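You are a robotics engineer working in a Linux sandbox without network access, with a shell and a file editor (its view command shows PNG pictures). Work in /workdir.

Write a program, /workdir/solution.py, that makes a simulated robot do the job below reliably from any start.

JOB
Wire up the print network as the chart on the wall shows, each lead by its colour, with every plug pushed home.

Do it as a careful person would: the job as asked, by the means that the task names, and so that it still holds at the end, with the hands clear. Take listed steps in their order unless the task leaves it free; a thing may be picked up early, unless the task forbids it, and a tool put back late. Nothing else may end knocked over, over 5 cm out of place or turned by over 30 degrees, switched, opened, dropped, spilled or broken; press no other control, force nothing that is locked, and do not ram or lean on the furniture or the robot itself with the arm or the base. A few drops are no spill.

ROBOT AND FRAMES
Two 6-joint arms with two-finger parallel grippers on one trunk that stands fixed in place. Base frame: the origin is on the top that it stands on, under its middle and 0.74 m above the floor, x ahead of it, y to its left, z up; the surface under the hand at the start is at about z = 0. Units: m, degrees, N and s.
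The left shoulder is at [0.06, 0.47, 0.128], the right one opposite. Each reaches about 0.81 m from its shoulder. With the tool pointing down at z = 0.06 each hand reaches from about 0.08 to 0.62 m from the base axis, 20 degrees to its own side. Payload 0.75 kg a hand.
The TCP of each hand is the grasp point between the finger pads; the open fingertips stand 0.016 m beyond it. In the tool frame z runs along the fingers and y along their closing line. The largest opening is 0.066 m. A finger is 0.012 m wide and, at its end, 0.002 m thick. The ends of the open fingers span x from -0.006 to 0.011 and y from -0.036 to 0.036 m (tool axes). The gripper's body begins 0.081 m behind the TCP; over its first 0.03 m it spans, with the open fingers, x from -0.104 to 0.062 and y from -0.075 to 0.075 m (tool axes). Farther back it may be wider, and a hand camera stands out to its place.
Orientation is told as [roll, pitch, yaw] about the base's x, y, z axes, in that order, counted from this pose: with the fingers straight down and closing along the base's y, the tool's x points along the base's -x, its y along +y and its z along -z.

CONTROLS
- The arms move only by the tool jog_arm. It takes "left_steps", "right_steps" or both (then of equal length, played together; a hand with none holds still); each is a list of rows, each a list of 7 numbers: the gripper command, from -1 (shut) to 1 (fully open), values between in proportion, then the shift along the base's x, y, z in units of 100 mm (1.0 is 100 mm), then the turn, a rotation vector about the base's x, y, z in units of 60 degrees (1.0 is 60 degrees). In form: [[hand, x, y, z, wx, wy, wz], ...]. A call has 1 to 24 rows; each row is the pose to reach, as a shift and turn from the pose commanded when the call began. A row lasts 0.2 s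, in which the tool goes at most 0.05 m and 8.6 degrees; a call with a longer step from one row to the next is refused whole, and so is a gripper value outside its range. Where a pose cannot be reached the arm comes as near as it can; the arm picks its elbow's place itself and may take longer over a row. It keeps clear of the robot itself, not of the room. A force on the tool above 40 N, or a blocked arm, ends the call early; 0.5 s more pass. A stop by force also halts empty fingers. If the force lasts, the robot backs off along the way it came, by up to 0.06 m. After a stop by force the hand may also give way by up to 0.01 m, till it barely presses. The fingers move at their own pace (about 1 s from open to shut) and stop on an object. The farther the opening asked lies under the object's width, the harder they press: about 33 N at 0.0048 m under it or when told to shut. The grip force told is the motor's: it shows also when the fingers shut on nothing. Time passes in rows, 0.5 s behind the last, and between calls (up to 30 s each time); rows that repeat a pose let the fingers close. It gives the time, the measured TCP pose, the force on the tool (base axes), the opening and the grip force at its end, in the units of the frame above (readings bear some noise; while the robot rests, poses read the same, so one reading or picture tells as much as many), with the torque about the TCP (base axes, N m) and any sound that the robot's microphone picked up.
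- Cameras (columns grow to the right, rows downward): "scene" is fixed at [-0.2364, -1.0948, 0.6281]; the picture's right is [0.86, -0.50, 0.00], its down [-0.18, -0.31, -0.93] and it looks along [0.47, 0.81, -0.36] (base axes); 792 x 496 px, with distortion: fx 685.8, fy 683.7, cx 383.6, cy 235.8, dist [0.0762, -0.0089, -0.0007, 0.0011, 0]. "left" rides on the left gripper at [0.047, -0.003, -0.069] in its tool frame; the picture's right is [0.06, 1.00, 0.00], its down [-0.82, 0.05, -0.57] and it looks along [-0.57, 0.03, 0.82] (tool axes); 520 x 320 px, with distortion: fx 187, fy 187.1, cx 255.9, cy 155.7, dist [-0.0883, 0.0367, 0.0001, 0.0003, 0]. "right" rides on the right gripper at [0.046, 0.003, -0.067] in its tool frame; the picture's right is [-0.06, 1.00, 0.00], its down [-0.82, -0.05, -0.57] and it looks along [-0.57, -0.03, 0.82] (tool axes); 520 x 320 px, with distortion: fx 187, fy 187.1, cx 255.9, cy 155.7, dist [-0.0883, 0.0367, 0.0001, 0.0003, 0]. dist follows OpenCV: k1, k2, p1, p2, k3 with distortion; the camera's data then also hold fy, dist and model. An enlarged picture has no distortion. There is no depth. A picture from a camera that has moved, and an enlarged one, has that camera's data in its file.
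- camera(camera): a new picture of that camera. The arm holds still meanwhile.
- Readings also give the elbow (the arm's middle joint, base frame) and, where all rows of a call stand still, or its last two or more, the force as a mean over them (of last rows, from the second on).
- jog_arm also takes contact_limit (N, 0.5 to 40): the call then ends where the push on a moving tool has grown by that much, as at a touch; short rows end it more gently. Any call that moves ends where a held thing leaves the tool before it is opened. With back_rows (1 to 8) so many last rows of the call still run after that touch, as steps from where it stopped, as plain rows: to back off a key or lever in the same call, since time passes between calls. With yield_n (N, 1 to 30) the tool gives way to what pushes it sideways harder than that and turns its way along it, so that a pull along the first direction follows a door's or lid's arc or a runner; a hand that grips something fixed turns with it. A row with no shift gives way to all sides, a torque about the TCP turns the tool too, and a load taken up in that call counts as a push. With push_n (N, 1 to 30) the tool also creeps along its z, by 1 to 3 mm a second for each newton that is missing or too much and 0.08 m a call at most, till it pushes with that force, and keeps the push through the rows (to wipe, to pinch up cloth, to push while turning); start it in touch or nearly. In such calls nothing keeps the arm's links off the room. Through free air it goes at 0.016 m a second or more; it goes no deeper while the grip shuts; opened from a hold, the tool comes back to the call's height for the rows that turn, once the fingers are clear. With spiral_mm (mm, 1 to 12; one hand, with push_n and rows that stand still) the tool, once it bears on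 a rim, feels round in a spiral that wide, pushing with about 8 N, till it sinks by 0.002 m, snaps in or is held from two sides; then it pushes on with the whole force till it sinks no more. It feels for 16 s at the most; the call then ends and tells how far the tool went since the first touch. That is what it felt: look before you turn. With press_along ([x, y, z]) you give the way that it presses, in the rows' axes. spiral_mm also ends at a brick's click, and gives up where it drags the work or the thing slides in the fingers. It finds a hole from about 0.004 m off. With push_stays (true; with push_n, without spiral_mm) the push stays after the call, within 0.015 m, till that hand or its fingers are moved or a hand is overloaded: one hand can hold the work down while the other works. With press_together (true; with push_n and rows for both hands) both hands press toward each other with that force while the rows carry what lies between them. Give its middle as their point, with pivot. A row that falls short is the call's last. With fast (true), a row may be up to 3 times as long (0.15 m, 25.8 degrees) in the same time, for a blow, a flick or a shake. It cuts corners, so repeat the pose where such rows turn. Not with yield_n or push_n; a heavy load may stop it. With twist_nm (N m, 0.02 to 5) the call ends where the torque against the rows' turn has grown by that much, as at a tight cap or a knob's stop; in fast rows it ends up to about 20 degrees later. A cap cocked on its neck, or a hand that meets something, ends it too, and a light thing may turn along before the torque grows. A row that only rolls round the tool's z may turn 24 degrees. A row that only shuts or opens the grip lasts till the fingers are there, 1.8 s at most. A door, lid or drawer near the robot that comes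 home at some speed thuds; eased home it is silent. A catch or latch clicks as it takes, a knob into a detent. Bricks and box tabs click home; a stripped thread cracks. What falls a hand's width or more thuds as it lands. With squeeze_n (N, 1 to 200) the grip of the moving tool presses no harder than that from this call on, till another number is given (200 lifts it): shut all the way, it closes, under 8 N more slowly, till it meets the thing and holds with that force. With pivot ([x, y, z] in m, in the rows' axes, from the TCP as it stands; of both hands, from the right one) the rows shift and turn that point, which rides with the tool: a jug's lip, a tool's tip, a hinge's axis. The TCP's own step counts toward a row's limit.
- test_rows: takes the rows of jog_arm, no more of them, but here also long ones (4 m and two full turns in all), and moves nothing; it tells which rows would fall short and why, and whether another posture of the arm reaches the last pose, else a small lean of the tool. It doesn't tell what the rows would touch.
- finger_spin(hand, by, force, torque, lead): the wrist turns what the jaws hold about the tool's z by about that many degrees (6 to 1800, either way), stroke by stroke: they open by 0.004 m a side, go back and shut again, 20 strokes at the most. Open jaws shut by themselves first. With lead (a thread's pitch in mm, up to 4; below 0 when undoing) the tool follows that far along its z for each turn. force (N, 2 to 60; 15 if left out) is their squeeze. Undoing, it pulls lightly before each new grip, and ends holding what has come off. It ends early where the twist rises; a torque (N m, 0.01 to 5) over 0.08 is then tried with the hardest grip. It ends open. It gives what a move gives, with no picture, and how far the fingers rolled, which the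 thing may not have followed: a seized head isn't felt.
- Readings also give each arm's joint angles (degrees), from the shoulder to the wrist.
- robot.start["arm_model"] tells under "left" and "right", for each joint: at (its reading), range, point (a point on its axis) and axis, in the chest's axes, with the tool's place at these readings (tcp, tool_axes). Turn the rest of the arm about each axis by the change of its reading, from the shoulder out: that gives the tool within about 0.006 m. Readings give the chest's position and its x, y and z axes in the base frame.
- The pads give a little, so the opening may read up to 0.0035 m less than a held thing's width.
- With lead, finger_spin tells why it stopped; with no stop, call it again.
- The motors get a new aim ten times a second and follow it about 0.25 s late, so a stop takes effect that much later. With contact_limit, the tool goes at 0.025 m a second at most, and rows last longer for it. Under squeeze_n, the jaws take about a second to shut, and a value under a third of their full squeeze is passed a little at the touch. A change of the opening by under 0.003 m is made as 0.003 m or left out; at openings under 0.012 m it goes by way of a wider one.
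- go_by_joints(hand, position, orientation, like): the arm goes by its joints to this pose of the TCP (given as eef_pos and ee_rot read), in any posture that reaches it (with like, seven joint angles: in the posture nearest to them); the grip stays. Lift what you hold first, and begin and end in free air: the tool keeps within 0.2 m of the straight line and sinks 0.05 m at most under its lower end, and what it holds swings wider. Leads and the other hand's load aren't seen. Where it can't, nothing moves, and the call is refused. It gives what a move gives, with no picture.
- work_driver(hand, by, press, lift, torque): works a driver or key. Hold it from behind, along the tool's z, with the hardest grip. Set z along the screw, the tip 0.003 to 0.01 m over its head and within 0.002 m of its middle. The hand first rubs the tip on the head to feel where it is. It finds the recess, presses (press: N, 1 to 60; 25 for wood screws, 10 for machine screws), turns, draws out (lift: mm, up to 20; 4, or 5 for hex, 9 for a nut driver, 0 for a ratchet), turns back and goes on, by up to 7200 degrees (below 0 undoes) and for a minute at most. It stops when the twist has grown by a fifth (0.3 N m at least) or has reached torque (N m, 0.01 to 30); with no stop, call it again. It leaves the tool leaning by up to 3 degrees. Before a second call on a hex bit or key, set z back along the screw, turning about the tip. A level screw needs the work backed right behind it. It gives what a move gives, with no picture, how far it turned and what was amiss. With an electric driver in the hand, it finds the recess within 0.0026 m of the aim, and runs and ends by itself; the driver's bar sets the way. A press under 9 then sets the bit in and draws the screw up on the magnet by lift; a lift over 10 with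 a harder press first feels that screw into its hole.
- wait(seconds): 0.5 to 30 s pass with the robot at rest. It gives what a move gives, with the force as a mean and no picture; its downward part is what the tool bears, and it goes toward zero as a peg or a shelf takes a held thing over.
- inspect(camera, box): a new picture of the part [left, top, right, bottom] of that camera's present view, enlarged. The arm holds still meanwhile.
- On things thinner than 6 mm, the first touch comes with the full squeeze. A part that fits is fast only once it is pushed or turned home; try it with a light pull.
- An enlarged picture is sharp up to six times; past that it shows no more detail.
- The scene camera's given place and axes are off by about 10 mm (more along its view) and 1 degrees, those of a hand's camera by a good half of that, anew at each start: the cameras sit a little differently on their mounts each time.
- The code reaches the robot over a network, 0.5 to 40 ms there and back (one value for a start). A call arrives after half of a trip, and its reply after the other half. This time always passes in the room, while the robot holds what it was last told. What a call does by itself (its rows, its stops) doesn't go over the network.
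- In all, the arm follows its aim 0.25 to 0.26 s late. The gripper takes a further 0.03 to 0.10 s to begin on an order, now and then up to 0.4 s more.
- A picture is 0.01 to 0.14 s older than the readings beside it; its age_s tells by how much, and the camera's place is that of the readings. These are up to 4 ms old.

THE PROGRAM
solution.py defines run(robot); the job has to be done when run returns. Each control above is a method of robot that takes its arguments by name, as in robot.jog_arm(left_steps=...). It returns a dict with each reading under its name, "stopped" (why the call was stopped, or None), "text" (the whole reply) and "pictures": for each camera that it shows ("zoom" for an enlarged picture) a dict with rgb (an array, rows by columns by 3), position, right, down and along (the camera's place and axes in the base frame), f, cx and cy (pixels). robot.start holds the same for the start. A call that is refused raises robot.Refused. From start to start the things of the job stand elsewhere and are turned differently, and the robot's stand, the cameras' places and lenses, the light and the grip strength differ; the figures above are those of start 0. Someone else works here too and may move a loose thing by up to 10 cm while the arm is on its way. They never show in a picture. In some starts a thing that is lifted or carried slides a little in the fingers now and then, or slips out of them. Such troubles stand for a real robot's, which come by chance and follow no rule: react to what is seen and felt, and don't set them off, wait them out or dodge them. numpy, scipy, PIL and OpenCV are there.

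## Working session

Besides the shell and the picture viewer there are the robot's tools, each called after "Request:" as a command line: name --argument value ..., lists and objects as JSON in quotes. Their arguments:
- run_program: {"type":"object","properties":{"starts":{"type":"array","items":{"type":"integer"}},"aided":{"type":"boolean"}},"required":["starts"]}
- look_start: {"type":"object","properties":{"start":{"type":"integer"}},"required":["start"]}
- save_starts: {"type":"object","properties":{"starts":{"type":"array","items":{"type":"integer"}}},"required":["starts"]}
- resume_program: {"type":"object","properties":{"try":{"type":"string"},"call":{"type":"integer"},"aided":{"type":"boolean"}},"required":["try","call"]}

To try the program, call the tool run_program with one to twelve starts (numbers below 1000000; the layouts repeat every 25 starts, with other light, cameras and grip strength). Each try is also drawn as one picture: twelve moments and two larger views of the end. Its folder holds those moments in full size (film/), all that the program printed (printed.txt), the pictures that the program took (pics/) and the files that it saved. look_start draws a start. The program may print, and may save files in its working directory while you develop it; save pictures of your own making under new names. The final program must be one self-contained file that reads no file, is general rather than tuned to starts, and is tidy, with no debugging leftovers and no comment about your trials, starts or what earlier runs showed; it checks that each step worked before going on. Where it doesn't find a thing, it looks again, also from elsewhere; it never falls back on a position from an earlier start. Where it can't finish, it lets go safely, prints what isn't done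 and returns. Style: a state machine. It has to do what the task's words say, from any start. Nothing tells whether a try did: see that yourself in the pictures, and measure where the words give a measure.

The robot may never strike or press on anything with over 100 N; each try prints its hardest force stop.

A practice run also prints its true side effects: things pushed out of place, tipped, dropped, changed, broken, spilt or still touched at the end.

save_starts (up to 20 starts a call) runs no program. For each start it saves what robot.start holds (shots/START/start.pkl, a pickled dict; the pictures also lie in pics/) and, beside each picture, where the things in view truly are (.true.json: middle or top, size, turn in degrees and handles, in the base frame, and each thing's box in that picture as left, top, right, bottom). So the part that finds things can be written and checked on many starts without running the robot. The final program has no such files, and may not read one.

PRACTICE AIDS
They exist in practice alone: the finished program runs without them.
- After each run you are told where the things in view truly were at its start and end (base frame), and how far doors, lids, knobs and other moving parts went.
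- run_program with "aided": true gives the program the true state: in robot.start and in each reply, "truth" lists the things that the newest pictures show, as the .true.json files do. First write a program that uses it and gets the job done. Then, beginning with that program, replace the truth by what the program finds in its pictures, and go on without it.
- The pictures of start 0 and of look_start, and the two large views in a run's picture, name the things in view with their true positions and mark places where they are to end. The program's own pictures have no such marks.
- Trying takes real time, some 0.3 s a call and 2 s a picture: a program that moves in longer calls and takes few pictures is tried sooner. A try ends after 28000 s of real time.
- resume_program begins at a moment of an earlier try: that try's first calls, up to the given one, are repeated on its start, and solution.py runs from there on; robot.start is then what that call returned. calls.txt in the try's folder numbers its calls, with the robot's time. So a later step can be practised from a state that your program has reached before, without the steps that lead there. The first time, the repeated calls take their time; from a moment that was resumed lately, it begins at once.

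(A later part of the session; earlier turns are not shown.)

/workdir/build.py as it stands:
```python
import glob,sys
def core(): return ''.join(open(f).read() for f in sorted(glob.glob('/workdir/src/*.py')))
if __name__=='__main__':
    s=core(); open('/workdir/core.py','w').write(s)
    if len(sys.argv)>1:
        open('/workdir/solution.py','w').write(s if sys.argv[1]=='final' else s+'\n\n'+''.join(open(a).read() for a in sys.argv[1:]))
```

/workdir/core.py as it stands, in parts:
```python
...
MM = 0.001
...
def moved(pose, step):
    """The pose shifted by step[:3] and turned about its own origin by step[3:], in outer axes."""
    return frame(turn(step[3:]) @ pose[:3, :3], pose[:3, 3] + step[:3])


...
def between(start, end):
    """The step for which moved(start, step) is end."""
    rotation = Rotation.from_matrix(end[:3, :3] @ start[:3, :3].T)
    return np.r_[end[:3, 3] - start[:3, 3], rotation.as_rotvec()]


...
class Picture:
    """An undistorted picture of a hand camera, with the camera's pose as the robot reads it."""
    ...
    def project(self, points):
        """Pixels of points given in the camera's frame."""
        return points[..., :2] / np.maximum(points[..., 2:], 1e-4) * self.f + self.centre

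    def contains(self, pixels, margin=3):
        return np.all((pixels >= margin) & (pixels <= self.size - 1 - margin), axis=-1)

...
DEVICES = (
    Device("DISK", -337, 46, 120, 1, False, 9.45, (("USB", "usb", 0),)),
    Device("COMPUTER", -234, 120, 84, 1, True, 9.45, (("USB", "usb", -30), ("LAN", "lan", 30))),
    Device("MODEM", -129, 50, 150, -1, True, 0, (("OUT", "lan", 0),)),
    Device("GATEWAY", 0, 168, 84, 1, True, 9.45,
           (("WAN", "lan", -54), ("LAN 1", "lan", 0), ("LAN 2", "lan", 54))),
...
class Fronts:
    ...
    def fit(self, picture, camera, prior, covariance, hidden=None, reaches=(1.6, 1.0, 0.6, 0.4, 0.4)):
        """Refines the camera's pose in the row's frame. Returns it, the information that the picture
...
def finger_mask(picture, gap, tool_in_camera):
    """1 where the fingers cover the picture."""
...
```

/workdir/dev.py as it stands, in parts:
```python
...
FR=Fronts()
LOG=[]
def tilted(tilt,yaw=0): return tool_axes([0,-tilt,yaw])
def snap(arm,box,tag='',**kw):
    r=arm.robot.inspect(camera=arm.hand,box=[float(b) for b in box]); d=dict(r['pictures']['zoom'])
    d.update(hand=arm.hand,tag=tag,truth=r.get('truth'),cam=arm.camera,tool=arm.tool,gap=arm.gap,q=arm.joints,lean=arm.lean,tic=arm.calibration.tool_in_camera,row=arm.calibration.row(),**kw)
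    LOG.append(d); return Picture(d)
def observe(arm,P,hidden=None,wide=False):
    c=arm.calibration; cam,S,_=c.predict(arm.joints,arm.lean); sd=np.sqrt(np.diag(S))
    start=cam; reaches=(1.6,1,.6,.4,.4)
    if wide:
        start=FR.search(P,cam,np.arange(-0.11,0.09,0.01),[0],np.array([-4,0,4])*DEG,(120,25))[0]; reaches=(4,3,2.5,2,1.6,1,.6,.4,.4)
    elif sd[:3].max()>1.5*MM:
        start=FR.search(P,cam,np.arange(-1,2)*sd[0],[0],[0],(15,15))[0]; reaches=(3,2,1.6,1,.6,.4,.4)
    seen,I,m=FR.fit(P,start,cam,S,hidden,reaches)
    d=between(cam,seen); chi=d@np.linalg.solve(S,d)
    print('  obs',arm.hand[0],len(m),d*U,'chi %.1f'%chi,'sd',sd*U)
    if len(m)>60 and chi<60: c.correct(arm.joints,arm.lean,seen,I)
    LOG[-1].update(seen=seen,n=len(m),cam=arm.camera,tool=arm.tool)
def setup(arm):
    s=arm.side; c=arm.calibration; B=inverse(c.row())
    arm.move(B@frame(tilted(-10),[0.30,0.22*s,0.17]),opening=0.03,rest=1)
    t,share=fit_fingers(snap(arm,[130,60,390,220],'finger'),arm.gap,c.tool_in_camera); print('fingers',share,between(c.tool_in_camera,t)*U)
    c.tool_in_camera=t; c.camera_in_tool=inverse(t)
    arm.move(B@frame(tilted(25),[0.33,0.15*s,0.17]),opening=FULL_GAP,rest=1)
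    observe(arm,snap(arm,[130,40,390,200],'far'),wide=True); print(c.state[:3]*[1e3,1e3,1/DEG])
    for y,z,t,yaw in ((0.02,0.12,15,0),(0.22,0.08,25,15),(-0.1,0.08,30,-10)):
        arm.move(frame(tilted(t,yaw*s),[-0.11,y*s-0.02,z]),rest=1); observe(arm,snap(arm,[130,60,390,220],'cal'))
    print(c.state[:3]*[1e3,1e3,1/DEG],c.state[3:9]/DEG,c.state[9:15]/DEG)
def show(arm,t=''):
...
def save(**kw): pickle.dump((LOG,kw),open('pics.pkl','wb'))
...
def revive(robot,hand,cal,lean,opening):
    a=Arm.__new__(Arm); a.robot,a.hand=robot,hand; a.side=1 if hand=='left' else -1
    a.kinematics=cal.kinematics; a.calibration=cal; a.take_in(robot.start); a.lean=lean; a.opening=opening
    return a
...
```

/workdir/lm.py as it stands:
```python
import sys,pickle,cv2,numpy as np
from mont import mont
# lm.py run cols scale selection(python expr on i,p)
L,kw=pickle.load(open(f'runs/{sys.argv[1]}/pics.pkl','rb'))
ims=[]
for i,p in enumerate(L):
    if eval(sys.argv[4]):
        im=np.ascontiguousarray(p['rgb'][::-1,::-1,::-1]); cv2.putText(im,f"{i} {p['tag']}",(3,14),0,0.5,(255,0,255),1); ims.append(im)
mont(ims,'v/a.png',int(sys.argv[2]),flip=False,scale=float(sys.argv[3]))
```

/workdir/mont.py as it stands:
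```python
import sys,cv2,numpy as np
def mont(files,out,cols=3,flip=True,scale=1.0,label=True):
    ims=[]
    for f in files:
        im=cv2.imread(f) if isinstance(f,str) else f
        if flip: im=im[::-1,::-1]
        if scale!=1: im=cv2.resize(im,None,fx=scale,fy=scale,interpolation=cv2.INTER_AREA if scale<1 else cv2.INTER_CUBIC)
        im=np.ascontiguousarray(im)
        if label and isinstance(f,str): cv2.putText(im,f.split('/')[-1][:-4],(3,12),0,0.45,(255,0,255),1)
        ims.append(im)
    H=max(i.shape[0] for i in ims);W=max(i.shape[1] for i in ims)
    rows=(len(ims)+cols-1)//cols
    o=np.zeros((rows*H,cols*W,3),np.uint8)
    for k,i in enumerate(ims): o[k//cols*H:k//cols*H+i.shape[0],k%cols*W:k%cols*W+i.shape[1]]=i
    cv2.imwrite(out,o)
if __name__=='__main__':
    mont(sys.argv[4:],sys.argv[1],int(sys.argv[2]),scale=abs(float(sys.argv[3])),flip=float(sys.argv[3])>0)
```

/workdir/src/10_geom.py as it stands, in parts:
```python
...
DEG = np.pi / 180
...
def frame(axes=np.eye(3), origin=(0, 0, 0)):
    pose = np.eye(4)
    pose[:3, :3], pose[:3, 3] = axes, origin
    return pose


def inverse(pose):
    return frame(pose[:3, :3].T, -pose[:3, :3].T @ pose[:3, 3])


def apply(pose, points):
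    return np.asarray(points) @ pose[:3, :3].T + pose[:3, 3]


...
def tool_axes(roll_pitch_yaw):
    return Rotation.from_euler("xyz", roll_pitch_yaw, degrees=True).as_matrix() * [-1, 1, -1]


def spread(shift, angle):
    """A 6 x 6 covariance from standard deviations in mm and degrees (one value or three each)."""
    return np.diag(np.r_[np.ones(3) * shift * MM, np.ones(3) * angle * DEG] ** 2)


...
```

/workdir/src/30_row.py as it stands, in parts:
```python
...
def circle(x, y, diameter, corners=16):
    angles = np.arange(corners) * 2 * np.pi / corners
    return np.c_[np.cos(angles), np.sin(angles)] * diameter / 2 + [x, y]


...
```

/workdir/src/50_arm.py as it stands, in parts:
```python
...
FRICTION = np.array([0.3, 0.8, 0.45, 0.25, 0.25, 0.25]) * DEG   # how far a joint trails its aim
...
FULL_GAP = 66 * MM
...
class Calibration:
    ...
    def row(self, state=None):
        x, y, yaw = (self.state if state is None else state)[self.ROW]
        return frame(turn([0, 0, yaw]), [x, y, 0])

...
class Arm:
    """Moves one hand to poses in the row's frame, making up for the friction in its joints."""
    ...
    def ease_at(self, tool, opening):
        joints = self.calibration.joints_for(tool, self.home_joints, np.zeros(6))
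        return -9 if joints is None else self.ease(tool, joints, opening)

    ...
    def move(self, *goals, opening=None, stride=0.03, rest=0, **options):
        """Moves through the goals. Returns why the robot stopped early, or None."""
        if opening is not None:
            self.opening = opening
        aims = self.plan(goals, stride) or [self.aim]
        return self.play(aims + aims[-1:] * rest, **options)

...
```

```bash
cd /workdir; cat >> src/50_arm.py <<'E'

    def travel(self, goal, opening=None):
        """Goes to a pose in free air, straight or by way of a pose in the middle of the arm's reach."""
        middle = inverse(self.calibration.row()) @ frame(tilted(15), [0.34, 0.24 * self.side, 0.19])
        try:
            return self.move(goal, opening=opening, rest=1)
        except Unreachable:
            return self.move(middle, goal, opening=opening, rest=1)

    def viewpoint(self, target, distance, below, tilts, yaws=(0, 20, -20, 40, -40)):
        """A pose from which the target shows `below` degrees under the picture's middle, or None."""
        in_tool = apply(inverse(self.calibration.tool_in_camera),
                        distance * np.array([0, -np.sin(below * DEG), np.cos(below * DEG)]))
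        for yaw in yaws:
            for tilt in tilts:
                axes = tilted(tilt, -yaw * self.side)
                pose = frame(axes, target - axes @ in_tool)
                if self.ease_at(pose, FULL_GAP) > 0.5:
                    return pose
        return None
E
python3 - <<'E'
s=open('/workdir/src/10_geom.py').read()
s=s.replace('''def spread(''','''def tilted(tilt, yaw=0):
    """Tool axes with the fingers leaning forward from straight down, then turned about the vertical."""
    return tool_axes([0, -tilt, yaw])


def spread(''')
open('/workdir/src/10_geom.py','w').write(s)
s=open('/workdir/dev.py').read()
s=s.replace("def tilted(tilt,yaw=0): return tool_axes([0,-tilt,yaw])\n","")
s=s.replace("""    for y,z,t,yaw in ((0.02,0.12,15,0),(0.22,0.08,25,15),(-0.1,0.08,30,-10)):
        arm.move(frame(tilted(t,yaw*s),[-0.11,y*s-0.02,z]),rest=1); observe(arm,snap(arm,[130,60,390,220],'cal'))
""","""    for y,d,tl,yw in (((0.0,0.2,(25,35,15),(15,30,0)),(0.23,0.17,(15,25),(-15,0)),(0.02,0.16,(35,25,45),(0,15,30))) if s>0 else ((-0.17,0.2,(25,35,15),(15,30,0)),(-0.43,0.17,(15,25),(-15,0)),(-0.17,0.16,(35,25,45),(0,15,30)))):
        v=arm.viewpoint(np.array([0,y,0.05]),d,3,tl,yw)
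        if v is None: print('no view',y); continue
        arm.travel(v); observe(arm,snap(arm,[130,60,390,220],'cal'))
""")
s=s.replace("a.lean=lean; a.opening=opening","a.aim=a.joints+lean*FRICTION; a.opening=opening; a.home_joints=a.joints")
open('/workdir/dev.py','w').write(s)
E
python3 build.py
cat > solution.py <<'E'
import sys; sys.path.insert(0,'/workdir')
from dev import *
import dev,builtins,traceback
def run(robot):
    f=open('log.txt','w'); P=dev.print=lambda *a: builtins.print(*a,file=f)
    try:
        L,R=Arm(robot,'left'),Arm(robot,'right')
        R.travel(inverse(R.calibration.row())@frame(tilted(0),[0.33,-0.35,0.20]))
        for a in (L,R):
            setup(a); s=a.side
            for y in ((0.06,0.27) if s>0 else (-0.16,-0.38)):
                v=a.viewpoint(np.array([-0.11,y,0]),0.31,24,(10,0,-10,20))
                if v is None: P('none',y); continue
                a.travel(v); observe(a,snap(a,[100,0,420,197],'survey'))
            a.travel(inverse(a.calibration.row())@frame(tilted(0),[0.36,0.33*s,0.20]))
    except Exception: traceback.print_exc(file=f)
    save()
E
```

```text
(no output)
```

Request:
run_program --starts '[1]'

```text
start 1: the program ran to its end; ended at 37 s after 31 calls; force stops 0; side effects: none; picture: runs/020_start1/film.png
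truly, at the start (base frame, m): black usb lead middle [0.325, 0.383, 0.003]; black usb plug middle [0.438, 0.419, 0.006], turned -80.0 degrees; black usb plug middle [0.441, 0.366, 0.006], turned -86.0 degrees; blue network lead middle [0.281, 0.275, 0.005]; blue network plug middle [0.398, 0.315, 0.007], turned -77.0 degrees; blue network plug middle [0.395, 0.266, 0.008], turned -80.0 degrees; yellow network lead middle [0.356, 0.277, 0.003]; yellow network plug middle [0.474, 0.257, 0.007], turned -114.0 degrees; yellow network plug middle [0.453, 0.207, 0.007], turned -113.0 degrees; green network lead middle [0.332, 0.127, 0.003]; green network plug middle [0.445, 0.087, 0.007], turned -123.0 degrees; green network plug middle [0.416, 0.041, 0.007], turned -123.0 degrees; grey usb lead middle [0.257, -0.055, 0.003]; grey usb plug middle [0.374, -0.042, 0.006], turned -97.0 degrees; grey usb plug middle [0.368, -0.095, 0.006], turned -97.0 degrees; red power lead middle [0.294, -0.166, 0.003]
truly, at the end (base frame, m): black usb lead middle [0.325, 0.383, 0.003]; black usb plug middle [0.438, 0.419, 0.006], turned -80.0 degrees; black usb plug middle [0.441, 0.366, 0.006], turned -86.0 degrees; blue network lead middle [0.281, 0.275, 0.005]; blue network plug middle [0.398, 0.315, 0.007], turned -77.0 degrees; blue network plug middle [0.395, 0.266, 0.008], turned -80.0 degrees; yellow network lead middle [0.356, 0.277, 0.003]; yellow network plug middle [0.474, 0.257, 0.007], turned -114.0 degrees; yellow network plug middle [0.453, 0.207, 0.007], turned -113.0 degrees; green network lead middle [0.332, 0.127, 0.003]; green network plug middle [0.445, 0.087, 0.007], turned -123.0 degrees; green network plug middle [0.416, 0.041, 0.007], turned -123.0 degrees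; grey usb lead middle [0.257, -0.055, 0.003]; grey usb plug middle [0.374, -0.042, 0.006], turned -97.0 degrees; grey usb plug middle [0.368, -0.095, 0.006], turned -97.0 degrees; red power lead middle [0.294, -0.166, 0.003]
```

```bash
cd /workdir; cat runs/020_start1/log.txt; python3 lm.py 020_start1 3 1 'p["tag"] in ("survey","cal")'
```

```text
fingers 0.8809523809523809 [-3.19 -1.15  1.85  0.26 -0.56 -0.37]
  obs l 769 [-40.45 -26.78   4.61  -2.64   2.29  -0.41] chi 2.9 sd [60.44 60.97  8.42  2.94  2.42  3.3 ]
[514.73  84.1    0.58]
  obs l 1304 [-1.48 -7.28 -4.8   0.71 -0.32  1.52] chi 82.4 sd [1.83 2.93 1.91 0.29 0.43 0.29]
  obs l 1151 [-5.97 -6.49 -5.42  1.04 -0.12  1.68] chi 50.3 sd [3.65 4.49 1.82 0.39 0.45 0.44]
  obs l 1285 [ 5.04 -3.94 -3.05  0.65 -0.06  1.51] chi 79.6 sd [1.43 0.96 1.19 0.28 0.26 0.29]
[518.06  98.29   1.95] [ 0.16 -1.54  2.01  1.6  -1.08  2.77] [-0.    0.07  0.01 -0.08 -0.06  0.39]
  obs l 525 [-1.68  4.34  3.29 -0.26 -0.24 -0.23] chi 30.7 sd [1.36 1.   1.04 0.3  0.32 0.35]
  obs l 655 [-1.07 -1.47  0.02 -0.3   0.22  0.06] chi 2.3 sd [1.35 1.09 1.14 0.34 0.32 0.23]
fingers 1.0 [ 4.41  0.26 -3.11 -0.1   0.59 -0.44]
  obs r 1236 [-41.5  -47.01  -9.85  -0.22   0.13   1.86] chi 3.2 sd [60.82 60.96  8.47  2.94  2.43  3.3 ]
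[525.26 105.71  -0.71]
  obs r 1451 [ 1.82  5.23  5.87  0.02  0.65 -1.15] chi 44.4 sd [2.08 2.89 1.6  0.32 0.41 0.29]
  obs r 784 [-0.76 -0.37  5.04  0.67  0.06 -0.35] chi 24.9 sd [2.3  1.88 1.08 0.39 0.31 0.39]
  obs r 190 [ 1.79 -0.01 -1.14 -0.03  0.11  0.18] chi 5.5 sd [1.14 0.93 1.03 0.29 0.28 0.29]
[516.98  94.82  -0.83] [ 0.   -1.1   2.47  0.74 -0.98  0.01] [-0.02 -0.12 -0.04 -0.17  0.01  0.36]
  obs r 480 [-0.36  0.8   1.02  0.44  0.03 -0.48] chi 8.3 sd [1.28 0.95 1.05 0.26 0.28 0.32]
  obs r 476 [-0.62 -0.65  0.29  0.04  0.36 -0.05] chi 3.4 sd [0.98 0.87 0.93 0.25 0.25 0.25]
```

View /workdir/v/a.png

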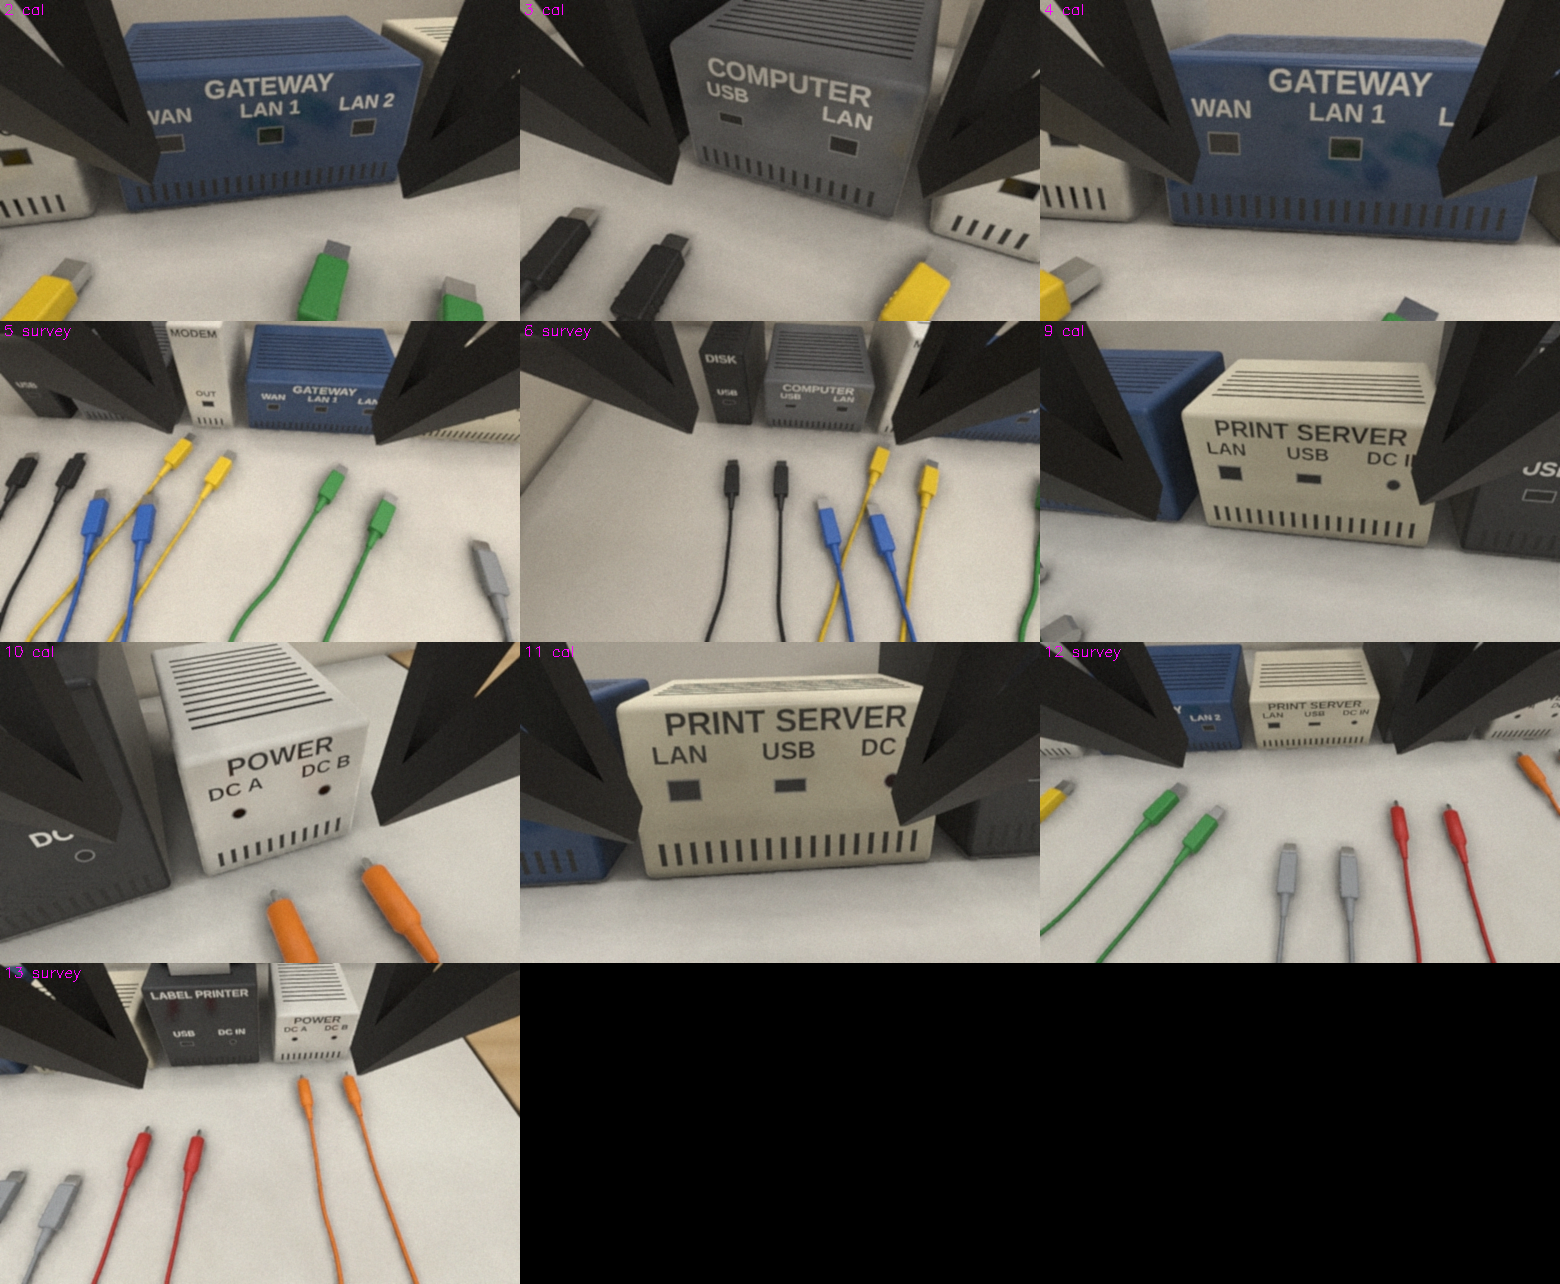

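```bash
cd /workdir; cat > t1.py <<'E'
from dev import *
L,kw=pickle.load(open('runs/020_start1/pics.pkl','rb'))
from mont import mont
ims=[]
for i in (1,8):
    p=L[i]; P=Picture(p); cam=p['seen']; S=spread(10,3)
    for k in range(6):
        seen,I,m=FR.fit(P,cam,p['seen'],S,None,(2,1.6,1,.6,.4,.4))
        print(i,len(m),between(p['seen'],seen)*U, np.sqrt(np.diag(np.linalg.inv(I)))*U); cam=seen
    for c in (p['seen'],cam):
        im=cv2.resize(np.uint8(P.rgb[:,:,::-1]),None,fx=3,fy=3,interpolation=cv2.INTER_CUBIC)
        for u in P.project(apply(inverse(c),FR.points)):
            if P.contains(u): cv2.circle(im,np.int32(u*3+1.5),1,(255,0,255),-1)
        ims.append(im[250:800,380:1180])
mont(ims,'v/a.png',2)
E
python3 t1.py
```

```text
1 768 [ 1.49 -0.53  1.93  0.09  0.45  0.04] [0.95 0.43 1.28 0.06 0.29 0.06]
1 771 [ 1.56 -0.54  2.01  0.1   0.47  0.04] [0.95 0.43 1.27 0.06 0.29 0.06]
1 770 [ 1.55 -0.54  2.    0.1   0.47  0.04] [0.95 0.43 1.27 0.06 0.29 0.06]
1 770 [ 1.56 -0.55  2.01  0.1   0.47  0.04] [0.95 0.43 1.27 0.06 0.29 0.06]
1 771 [ 1.54 -0.55  1.99  0.1   0.46  0.04] [0.95 0.43 1.27 0.06 0.29 0.06]
1 770 [ 1.56 -0.55  2.02  0.1   0.47  0.04] [0.95 0.43 1.27 0.06 0.29 0.06]
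8 1231 [-0.12  0.02 -0.19  0.   -0.04 -0.  ] [0.37 0.28 0.57 0.03 0.13 0.05]
8 1230 [-0.12  0.02 -0.19  0.   -0.04 -0.  ] [0.37 0.28 0.57 0.03 0.13 0.05]
8 1231 [-0.12  0.02 -0.19 -0.   -0.04 -0.  ] [0.37 0.28 0.57 0.03 0.13 0.05]
8 1232 [-0.11  0.02 -0.18  0.   -0.04 -0.  ] [0.37 0.28 0.57 0.03 0.13 0.05]
8 1232 [-0.12  0.02 -0.19 -0.   -0.04 -0.  ] [0.37 0.28 0.57 0.03 0.13 0.05]
8 1231 [-0.11  0.02 -0.19  0.   -0.04 -0.  ] [0.37 0.28 0.57 0.03 0.13 0.05]
```

View /workdir/v/a.png

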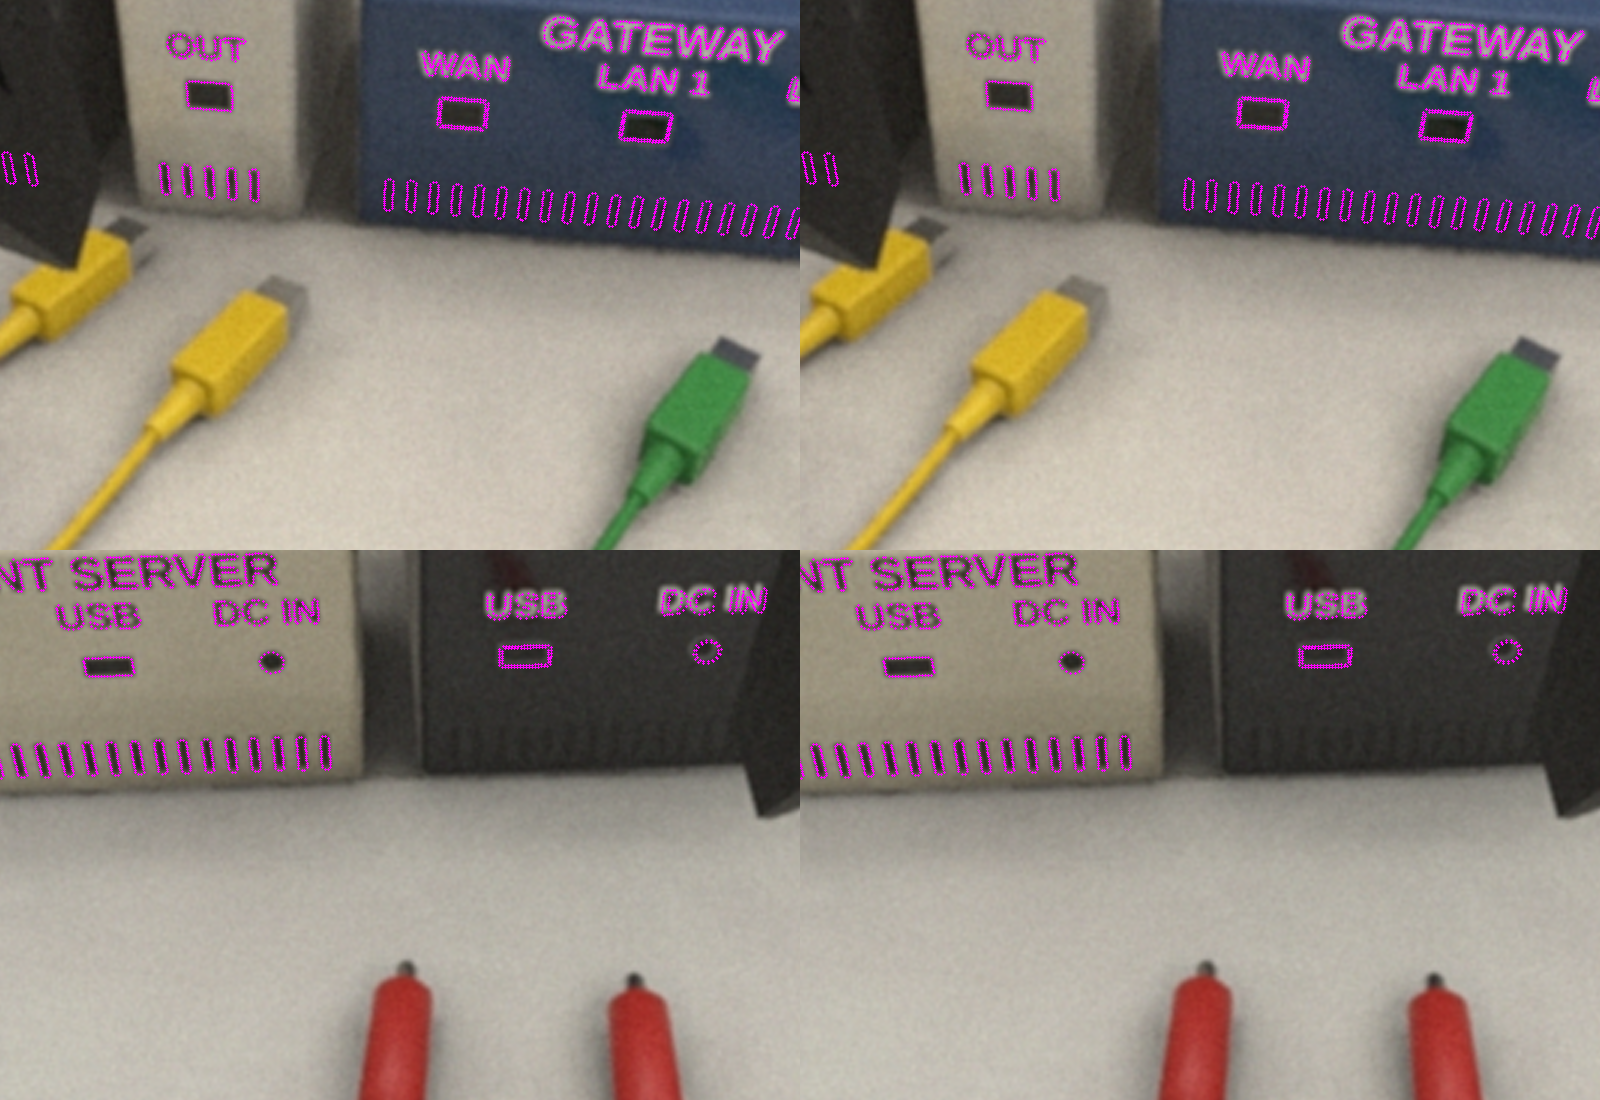

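```bash
cd /workdir; cat > t2.py <<'E'
from dev import *
import core
from scipy.optimize import least_squares
L,kw=pickle.load(open(f'runs/{sys.argv[1]}/pics.pkl','rb'))
cap={}
es=core.edge_step
def spy(picture,pose,points,normals,offsets,weights,*a):
    r=es(picture,pose,points,normals,offsets,weights,*a); cap.update(points=points,normals=normals,offsets=offsets,w=weights*r[2],nudge=r[0]); return r
core.edge_step=spy
D=[]
mid=np.array([-d.middle for d in DEVICES])*MM; wid=np.array([d.width for d in DEVICES])*MM
for i,p in enumerate(L):
    if 'seen' not in p or p['n']<150: continue
    P=Picture(p); seen,I,m=FR.fit(P,p['seen'],p['seen'],spread(10,3),finger_mask(P,p['gap'],p['tic']),(1.6,1,.6,.6,.6,.6))
    cam=seen@cap['nudge']; k=cap['w']>0.05
    X=apply(cam,cap['points'][k]); px=P.project(cap['points'][k])+cap['normals'][k]*cap['offsets'][k,None]
    dv=np.argmin(np.abs(X[:,1:2]-mid)-wid/2,1)
    D.append((i,P,seen,X,px,cap['normals'][k],np.sqrt(cap['w'][k]),dv,p['hand']=='right'))
    print(i,p['tag'],P.f,P.centre,np.bincount(dv,minlength=7),between(p['seen'],seen)*U)
def res(x,a,b):
    dv=x[:21].reshape(7,3); R=[dv[3]*10,dv.ravel()/a,x[21:29]/b]
    for j,(i,P,seen,X,px,n,w,d,h) in enumerate(D):
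        cam=moved(seen,x[29+6*j:35+6*j]/U); Y=X.copy()
        Y[:,0]+=dv[d,0]*MM-dv[d,2]*DEG*(X[:,1]-mid[d]); Y[:,1]+=dv[d,1]*MM
        c=apply(inverse(cam),Y); u=c[:,:2]/c[:,2:]; l=x[21+4*h:25+4*h]*0.01
        u=u*(1+l[0]+l[3]*np.sum(u*u,1,keepdims=True))+l[1:3]
        R.append(np.sum((u*P.f+P.centre-px)*n,1)*w)
    return np.concatenate(R)
for a,b in ((0.001,0.001),(3,0.001),(0.001,3),(3,3)):
    r=least_squares(res,np.zeros(29+6*len(D)),args=(a,b),loss='soft_l1'); x=r.x
    print(a,b,'cost',r.cost); 
    if a>1: print(x[:21].reshape(7,3).T)
    if b>1: print(x[21:29])
    if a>1 or b>1: print(x[29:].reshape(-1,6)[[0,1,3,6,7]])
E
python3 t2.py 020_start1
```

```text
1 far 354.9 [251.7 232.3] [   0    3  264 1014   93    0    0] [ -2.03 -10.63  -5.8    0.65  -1.12   1.79]
2 cal 356.1 [251.6 192.1] [   0    0  174 1448    0    0    0] [-0.53 -0.37 -0.71  0.01 -0.27  0.11]
3 cal 356.1 [251.6 192.1] [   0 1123  183    0    0    0    0] [-0.31 -0.24 -0.27  0.06 -0.13  0.03]
4 cal 356.1 [251.6 192.1] [   0    0  163 1482    0    0    0] [-0.18 -0.19 -0.41 -0.   -0.16  0.07]
5 survey 288.7 [253.2 253.3] [ 10  74 134 402 210   0   0] [-5.87  2.72 -4.25 -0.21 -1.27 -0.22]
6 survey 288.7 [253.2 253.3] [137 753  42 171   0   0   0] [-1.39 -2.83  1.12  0.48 -0.05  0.18]
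8 far 354.9 [251.7 232.3] [   0    0    0    0 1099  386   56] [-0.15  0.18 -0.17 -0.01 -0.04 -0.03]
9 cal 356.1 [251.6 192.1] [   0    0    0   14 1418   92    0] [ 0.51  0.64  0.72 -0.06  0.27 -0.17]
10 cal 356.1 [251.6 192.1] [  0   0   0   0   0  72 815] [ 0.45 -0.46  0.52  0.1   0.24  0.11]
11 cal 356.1 [251.6 192.1] [  0   0   0 105 721   0   0] [ 1.47  6.81 -0.7  -0.49 -0.08 -1.26]
12 survey 288.7 [253.2 253.3] [  0   0   9  41 339   0 248] [ 0.    0.06  0.46 -0.02  0.03  0.01]
13 survey 288.7 [253.2 253.3] [  0   0   0   0  17 196 386] [ 2.14  0.76  1.08 -0.1   0.42 -0.08]
0.001 0.001 cost 511.32211192418663
3 0.001 cost 505.9200115594558
[[-0.03 -0.01 -0.15 -0.    0.07  0.33 -0.1 ]
 [-0.19 -0.13 -0.07  0.   -0.02  0.06 -0.17]
 [ 0.32  0.04 -0.05 -0.    0.    0.16 -0.22]]
[[-0.04 -0.02 -0.14 -0.02 -0.02  0.01]
 [-0.02 -0.04 -0.02 -0.01 -0.    0.02]
 [ 0.02 -0.06  0.04 -0.    0.02  0.02]
 [ 0.47  0.53  0.71 -0.06  0.15 -0.08]
 [ 0.21 -0.2   0.    0.    0.02  0.06]]
0.001 3 cost 504.9971492615797
[ 0.26 -0.05 -0.76  0.11  0.04 -0.3  -0.03  0.11]
[[-1.02 -0.31 -0.14 -0.03  0.31 -0.  ]
 [-0.65  0.16 -0.14  0.04  0.3  -0.04]
 [-0.59 -0.19 -0.47 -0.03  0.19  0.02]
 [-0.21 -0.48 -0.08 -0.05 -0.01 -0.06]
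 [ 0.03 -0.29 -0.01 -0.06  0.01 -0.06]]
3 3 cost 500.58229390059853
[[ 0.11  0.11 -0.09 -0.    0.16  0.68  0.37]
 [-0.12  0.04 -0.05  0.    0.02 -0.05 -0.22]
 [ 0.31  0.   -0.18 -0.01  0.1   0.2  -0.16]]
[ 0.4  -0.14 -0.9   0.14  0.57 -0.34 -0.52  0.1 ]
[[-1.34 -0.65 -0.02 -0.05  0.37  0.01]
 [-0.93  0.13  0.    0.02  0.37 -0.06]
 [-0.79 -0.35 -0.41 -0.04  0.26  0.03]
 [-1.37 -0.52  1.08 -0.1   0.31 -0.03]
 [-0.52 -0.9   0.41 -0.12  0.26  0.1 ]]
```

```bash
cd /workdir; python3 - <<'E'
s=open('dev.py').read()
s=s.replace("    start=cam; reaches=(1.6,1,.6,.4,.4)\n","    start=cam; reaches=(1.6,1,.6,.4,.4)\n    if hidden is None: hidden=finger_mask(P,arm.gap,c.tool_in_camera)\n")
s=s.replace("LOG[-1].update(seen=seen,","LOG[-1].update(prior=cam,S=S,start=start,seen=seen,")
s=s.replace("chi<60","chi<120")
open('dev.py','w').write(s)
E
```

```text
(no output)
```

Request:
run_program --starts '[4,8,15,16,20]'

```text
start 4: the program ran to its end; ended at 35 s after 31 calls; force stops 0; side effects: none; picture: runs/021_start4/film.png
truly, at the start (base frame, m): black usb lead middle [0.318, 0.29, 0.004]; black usb plug middle [0.435, 0.317, 0.006], turned -91.0 degrees; black usb plug middle [0.43, 0.263, 0.006], turned -90.0 degrees; blue network lead middle [0.21, 0.258, 0.003]; blue network plug middle [0.321, 0.224, 0.008], turned -126.0 degrees; blue network plug middle [0.305, 0.182, 0.007], turned -115.0 degrees; yellow network lead middle [0.31, 0.083, 0.003]; yellow network plug middle [0.423, 0.124, 0.007], turned -83.0 degrees; yellow network plug middle [0.429, 0.071, 0.007], turned -83.0 degrees; green network lead middle [0.304, -0.042, 0.003]; green network plug middle [0.415, 0.004, 0.007], turned -81.0 degrees; green network plug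 middle [0.424, -0.049, 0.007], turned -81.0 degrees; grey usb lead middle [0.212, -0.111, 0.003]; grey usb plug middle [0.326, -0.082, 0.006], turned -89.0 degrees; grey usb plug middle [0.327, -0.136, 0.006], turned -89.0 degrees; red power lead middle [0.27, -0.277, 0.003]
truly, at the end (base frame, m): black usb lead middle [0.318, 0.29, 0.004]; black usb plug middle [0.435, 0.317, 0.006], turned -91.0 degrees; black usb plug middle [0.43, 0.263, 0.006], turned -90.0 degrees; blue network lead middle [0.21, 0.258, 0.003]; blue network plug middle [0.321, 0.224, 0.008], turned -126.0 degrees; blue network plug middle [0.305, 0.182, 0.007], turned -115.0 degrees; yellow network lead middle [0.31, 0.083, 0.003]; yellow network plug middle [0.423, 0.124, 0.007], turned -83.0 degrees; yellow network plug middle [0.429, 0.071, 0.007], turned -83.0 degrees; green network lead middle [0.304, -0.042, 0.003]; green network plug middle [0.415, 0.004, 0.007], turned -81.0 degrees; green network plug middle [0.424, -0.049, 0.007], turned -81.0 degrees; grey usb lead middle [0.212, -0.111, 0.003]; grey usb plug middle [0.326, -0.082, 0.006], turned -89.0 degrees; grey usb plug middle [0.327, -0.136, 0.006], turned -89.0 degrees; red power lead middle [0.27, -0.277, 0.003]

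start 8: the program ran to its end; ended at 36 s after 31 calls; force stops 0; side effects: none; picture: runs/021_start8/film.png
truly, at the start (base frame, m): black usb lead middle [0.305, 0.467, 0.003]; black usb plug middle [0.419, 0.438, 0.006], turned -118.0 degrees; black usb plug middle [0.394, 0.39, 0.006], turned -118.0 degrees; blue network lead middle [0.319, 0.356, 0.003]; blue network plug middle [0.43, 0.309, 0.007], turned -126.0 degrees; blue network plug middle [0.398, 0.265, 0.007], turned -126.0 degrees; yellow network lead middle [0.287, 0.126, 0.003]; yellow network plug middle [0.401, 0.165, 0.007], turned -84.0 degrees; yellow network plug middle [0.406, 0.111, 0.007], turned -85.0 degrees; green network lead middle [0.341, 0.055, 0.003]; green network plug middle [0.46, 0.067, 0.007], turned -98.0 degrees; green network plug middle [0.453, 0.013, 0.007], turned -98.0 degrees; grey usb lead middle [0.352, -0.128, 0.007]; grey usb plug middle [0.466, -0.071, 0.006], turned -70.0 degrees; grey usb plug middle [0.46, -0.137, 0.009], turned -75.0 degrees; red power lead middle [0.284, -0.213, 0.003]
truly, at the end (base frame, m): black usb lead middle [0.305, 0.467, 0.003]; black usb plug middle [0.419, 0.438, 0.006], turned -118.0 degrees; black usb plug middle [0.394, 0.39, 0.006], turned -118.0 degrees; blue network lead middle [0.319, 0.356, 0.003]; blue network plug middle [0.43, 0.309, 0.007], turned -126.0 degrees; blue network plug middle [0.398, 0.265, 0.007], turned -126.0 degrees; yellow network lead middle [0.287, 0.126, 0.003]; yellow network plug middle [0.401, 0.165, 0.007], turned -84.0 degrees; yellow network plug middle [0.406, 0.111, 0.007], turned -85.0 degrees; green network lead middle [0.341, 0.055, 0.003]; green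 network plug middle [0.46, 0.067, 0.007], turned -98.0 degrees; green network plug middle [0.453, 0.013, 0.007], turned -98.0 degrees; grey usb lead middle [0.352, -0.128, 0.007]; grey usb plug middle [0.466, -0.071, 0.006], turned -70.0 degrees; grey usb plug middle [0.46, -0.137, 0.009], turned -75.0 degrees; red power lead middle [0.284, -0.213, 0.003]

start 15: the program ran to its end; ended at 36 s after 31 calls; force stops 0; side effects: none; picture: runs/021_start15/film.png
truly, at the start (base frame, m): black usb lead middle [0.28, 0.286, 0.003]; black usb plug middle [0.365, 0.368, 0.006], turned -60.0 degrees; black usb plug middle [0.392, 0.321, 0.006], turned -59.0 degrees; blue network lead middle [0.198, 0.239, 0.004]; blue network plug middle [0.317, 0.256, 0.007], turned -94.0 degrees; blue network plug middle [0.312, 0.203, 0.007], turned -95.0 degrees; yellow network lead middle [0.188, 0.09, 0.003]; yellow network plug middle [0.303, 0.127, 0.007], turned -81.0 degrees; yellow network plug middle [0.306, 0.077, 0.007], turned -85.0 degrees; green network lead middle [0.191, 0.008, 0.003]; green network plug middle [0.308, -0.001, 0.007], turned -106.0 degrees; green network plug middle [0.298, -0.052, 0.007], turned -108.0 degrees; grey usb lead middle [0.245, -0.117, 0.003]; grey usb plug middle [0.363, -0.105, 0.006], turned -98.0 degrees; grey usb plug middle [0.355, -0.159, 0.006], turned -98.0 degrees; red power lead middle [0.23, -0.316, 0.003]
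truly, at the end (base frame, m): black usb lead middle [0.28, 0.286, 0.003]; black usb plug middle [0.365, 0.368, 0.006], turned -60.0 degrees; black usb plug middle [0.392, 0.321, 0.006], turned -59.0 degrees; blue network lead middle [0.198, 0.239, 0.004]; blue network plug middle [0.317, 0.256, 0.007], turned -94.0 degrees; blue network plug middle [0.312, 0.203, 0.007], turned -95.0 degrees; yellow network lead middle [0.188, 0.09, 0.003]; yellow network plug middle [0.303, 0.127, 0.007], turned -81.0 degrees; yellow network plug middle [0.306, 0.077, 0.007], turned -85.0 degrees; green network lead middle [0.191, 0.008, 0.003]; green network plug middle [0.308, -0.001, 0.007], turned -106.0 degrees; green network plug middle [0.298, -0.052, 0.007], turned -108.0 degrees; grey usb lead middle [0.245, -0.117, 0.003]; grey usb plug middle [0.363, -0.105, 0.006], turned -98.0 degrees; grey usb plug middle [0.355, -0.159, 0.006], turned -98.0 degrees; red power lead middle [0.23, -0.316, 0.003]

start 16: the program ran to its end; ended at 35 s after 31 calls; force stops 0; side effects: none; picture: runs/021_start16/film.png
truly, at the start (base frame, m): black usb lead middle [0.27, 0.281, 0.003]; black usb plug middle [0.389, 0.306, 0.006], turned -91.0 degrees; black usb plug middle [0.379, 0.251, 0.006], turned -87.0 degrees; blue network lead middle [0.19, 0.246, 0.004]; blue network plug middle [0.311, 0.289, 0.007], turned -84.0 degrees; blue network plug middle [0.299, 0.228, 0.007], turned -74.0 degrees; yellow network lead middle [0.186, 0.152, 0.003]; yellow network plug middle [0.302, 0.181, 0.007], turned -89.0 degrees; yellow network plug middle [0.304, 0.127, 0.007], turned -89.0 degrees; green network lead middle [0.187, 0.055, 0.003]; green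 network plug middle [0.3, 0.094, 0.007], turned -84.0 degrees; green network plug middle [0.306, 0.04, 0.007], turned -84.0 degrees; grey usb lead middle [0.261, -0.05, 0.003]; grey usb plug middle [0.377, -0.032, 0.006], turned -94.0 degrees; grey usb plug middle [0.373, -0.085, 0.006], turned -94.0 degrees; red power lead middle [0.199, -0.24, 0.003]
truly, at the end (base frame, m): black usb lead middle [0.27, 0.281, 0.003]; black usb plug middle [0.389, 0.306, 0.006], turned -91.0 degrees; black usb plug middle [0.379, 0.251, 0.006], turned -87.0 degrees; blue network lead middle [0.19, 0.246, 0.004]; blue network plug middle [0.311, 0.289, 0.007], turned -84.0 degrees; blue network plug middle [0.299, 0.228, 0.007], turned -74.0 degrees; yellow network lead middle [0.186, 0.152, 0.003]; yellow network plug middle [0.302, 0.181, 0.007], turned -89.0 degrees; yellow network plug middle [0.304, 0.127, 0.007], turned -89.0 degrees; green network lead middle [0.187, 0.055, 0.003]; green network plug middle [0.3, 0.094, 0.007], turned -84.0 degrees; green network plug middle [0.306, 0.04, 0.007], turned -84.0 degrees; grey usb lead middle [0.261, -0.05, 0.003]; grey usb plug middle [0.377, -0.032, 0.006], turned -94.0 degrees; grey usb plug middle [0.373, -0.085, 0.006], turned -94.0 degrees; red power lead middle [0.199, -0.24, 0.003]

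start 20: the program ran to its end; ended at 36 s after 31 calls; force stops 0; side effects: none; picture: runs/021_start20/film.png
truly, at the start (base frame, m): black usb lead middle [0.237, 0.346, 0.003]; black usb plug middle [0.334, 0.414, 0.006], turned -69.0 degrees; black usb plug middle [0.354, 0.363, 0.006], turned -69.0 degrees; blue network lead middle [0.168, 0.222, 0.003]; blue network plug middle [0.266, 0.291, 0.007], turned -68.0 degrees; blue network plug middle [0.287, 0.241, 0.007], turned -68.0 degrees; yellow network lead middle [0.273, 0.212, 0.005]; yellow network plug middle [0.396, 0.207, 0.007], turned -126.0 degrees; yellow network plug middle [0.364, 0.164, 0.007], turned -126.0 degrees; green network lead middle [0.205, 0.055, 0.003]; green network plug middle [0.323, 0.078, 0.007], turned -92.0 degrees; green network plug middle [0.32, 0.024, 0.007], turned -92.0 degrees; grey usb lead middle [0.205, -0.027, 0.003]; grey usb plug middle [0.323, -0.031, 0.006], turned -105.0 degrees; grey usb plug middle [0.309, -0.083, 0.006], turned -105.0 degrees; red power lead middle [0.222, -0.229, 0.004]
truly, at the end (base frame, m): black usb lead middle [0.237, 0.346, 0.003]; black usb plug middle [0.334, 0.414, 0.006], turned -69.0 degrees; black usb plug middle [0.354, 0.363, 0.006], turned -69.0 degrees; blue network lead middle [0.168, 0.222, 0.003]; blue network plug middle [0.266, 0.291, 0.007], turned -68.0 degrees; blue network plug middle [0.287, 0.241, 0.007], turned -68.0 degrees; yellow network lead middle [0.273, 0.212, 0.005]; yellow network plug middle [0.396, 0.207, 0.007], turned -126.0 degrees; yellow network plug middle [0.364, 0.164, 0.007], turned -126.0 degrees; green network lead middle [0.205, 0.055, 0.003];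 green network plug middle [0.323, 0.078, 0.007], turned -92.0 degrees; green network plug middle [0.32, 0.024, 0.007], turned -92.0 degrees; grey usb lead middle [0.205, -0.027, 0.003]; grey usb plug middle [0.323, -0.031, 0.006], turned -105.0 degrees; grey usb plug middle [0.309, -0.083, 0.006], turned -105.0 degrees; red power lead middle [0.222, -0.229, 0.004]
```

```bash
cd /workdir; for d in runs/021_*; do echo $d; grep obs $d/log.txt | awk '{for(i=1;i<=NF;i++) if($i=="chi") printf "%s%s:%s ", $2,$3,$(i+1)}'; echo; grep -v obs $d/log.txt | grep -v '^\[' ; done; python3 - <<'E'
import pickle,numpy as np
from mont import mont
ims=[]
for s in (8,16,20):
    L,_=pickle.load(open(f'runs/021_start{s}/pics.pkl','rb'))
    S=[p for p in L if p['tag']=='survey']
    ims+=[np.ascontiguousarray(S[k]['rgb'][:,:,::-1]) for k in (1,0,2,3) if k<len(S)]
mont(ims,'v/a.png',4,scale=0.9)
E
```

```text
runs/021_start15
l1162:4.9 l1603:72.8 l1299:25.7 l1485:16.4 l958:28.9 l475:2.2 r2019:4.1 r1648:0.7 r882:1.6 r1507:1.8 r1902:1.0 r1586:0.6 
fingers 0.9404761904761905 [ 1.52 -1.15  0.33  0.19 -0.33  0.03]
fingers 1.0 [ 2.97  1.08  7.11  0.15  0.19 -0.47]
runs/021_start16
l1876:1.6 l1557:0.9 l1280:0.8 l1491:1.1 l1461:0.9 l908:2.4 r1846:1.7 r1584:0.5 r908:1.8 r1505:0.7 r1481:2.1 r1280:0.7 
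fingers 0.9761904761904762 [ 4.05  0.72  1.97  0.37 -0.21  0.74]
fingers 1.0 [5.54 1.59 9.37 0.11 0.48 0.08]
runs/021_start20
l2142:1.6 l1928:0.4 l1304:0.5 l1557:0.9 l2445:1.2 l1276:2.5 r1811:2.9 r1689:5.6 r878:1.2 r1621:1.3 r1597:0.9 r1312:0.4 
fingers 0.9880952380952381 [-0.15  5.34  7.2   0.37 -0.07  0.23]
fingers 0.9761904761904762 [-4.82  1.45 -5.23  0.32  0.05  0.29]
runs/021_start4
l1245:1.7 l1307:2.8 l1248:1.0 l1142:1.2 l1029:1.2 l818:1.3 r2126:1.5 r1859:3.2 r895:1.9 r1631:0.9 r2086:1.3 r1673:0.3 
fingers 0.9761904761904762 [ 3.35  0.11 -5.52  0.13 -0.12  0.14]
fingers 0.9880952380952381 [ -3.88   7.05 -14.66   0.41   0.07  -0.64]
runs/021_start8
l1545:3.0 l1621:0.9 l1252:0.8 l1420:2.5 l1235:1.8 l1028:1.3 r1542:2.5 r1512:1.3 r879:0.9 r1609:0.7 r1714:2.7 r1269:1.2 
fingers 1.0 [ 3.83 -5.87 -7.67 -0.34 -0.47  0.62]
fingers 0.9880952380952381 [-1.44  3.26 -8.73  0.14  0.47 -0.59]
```

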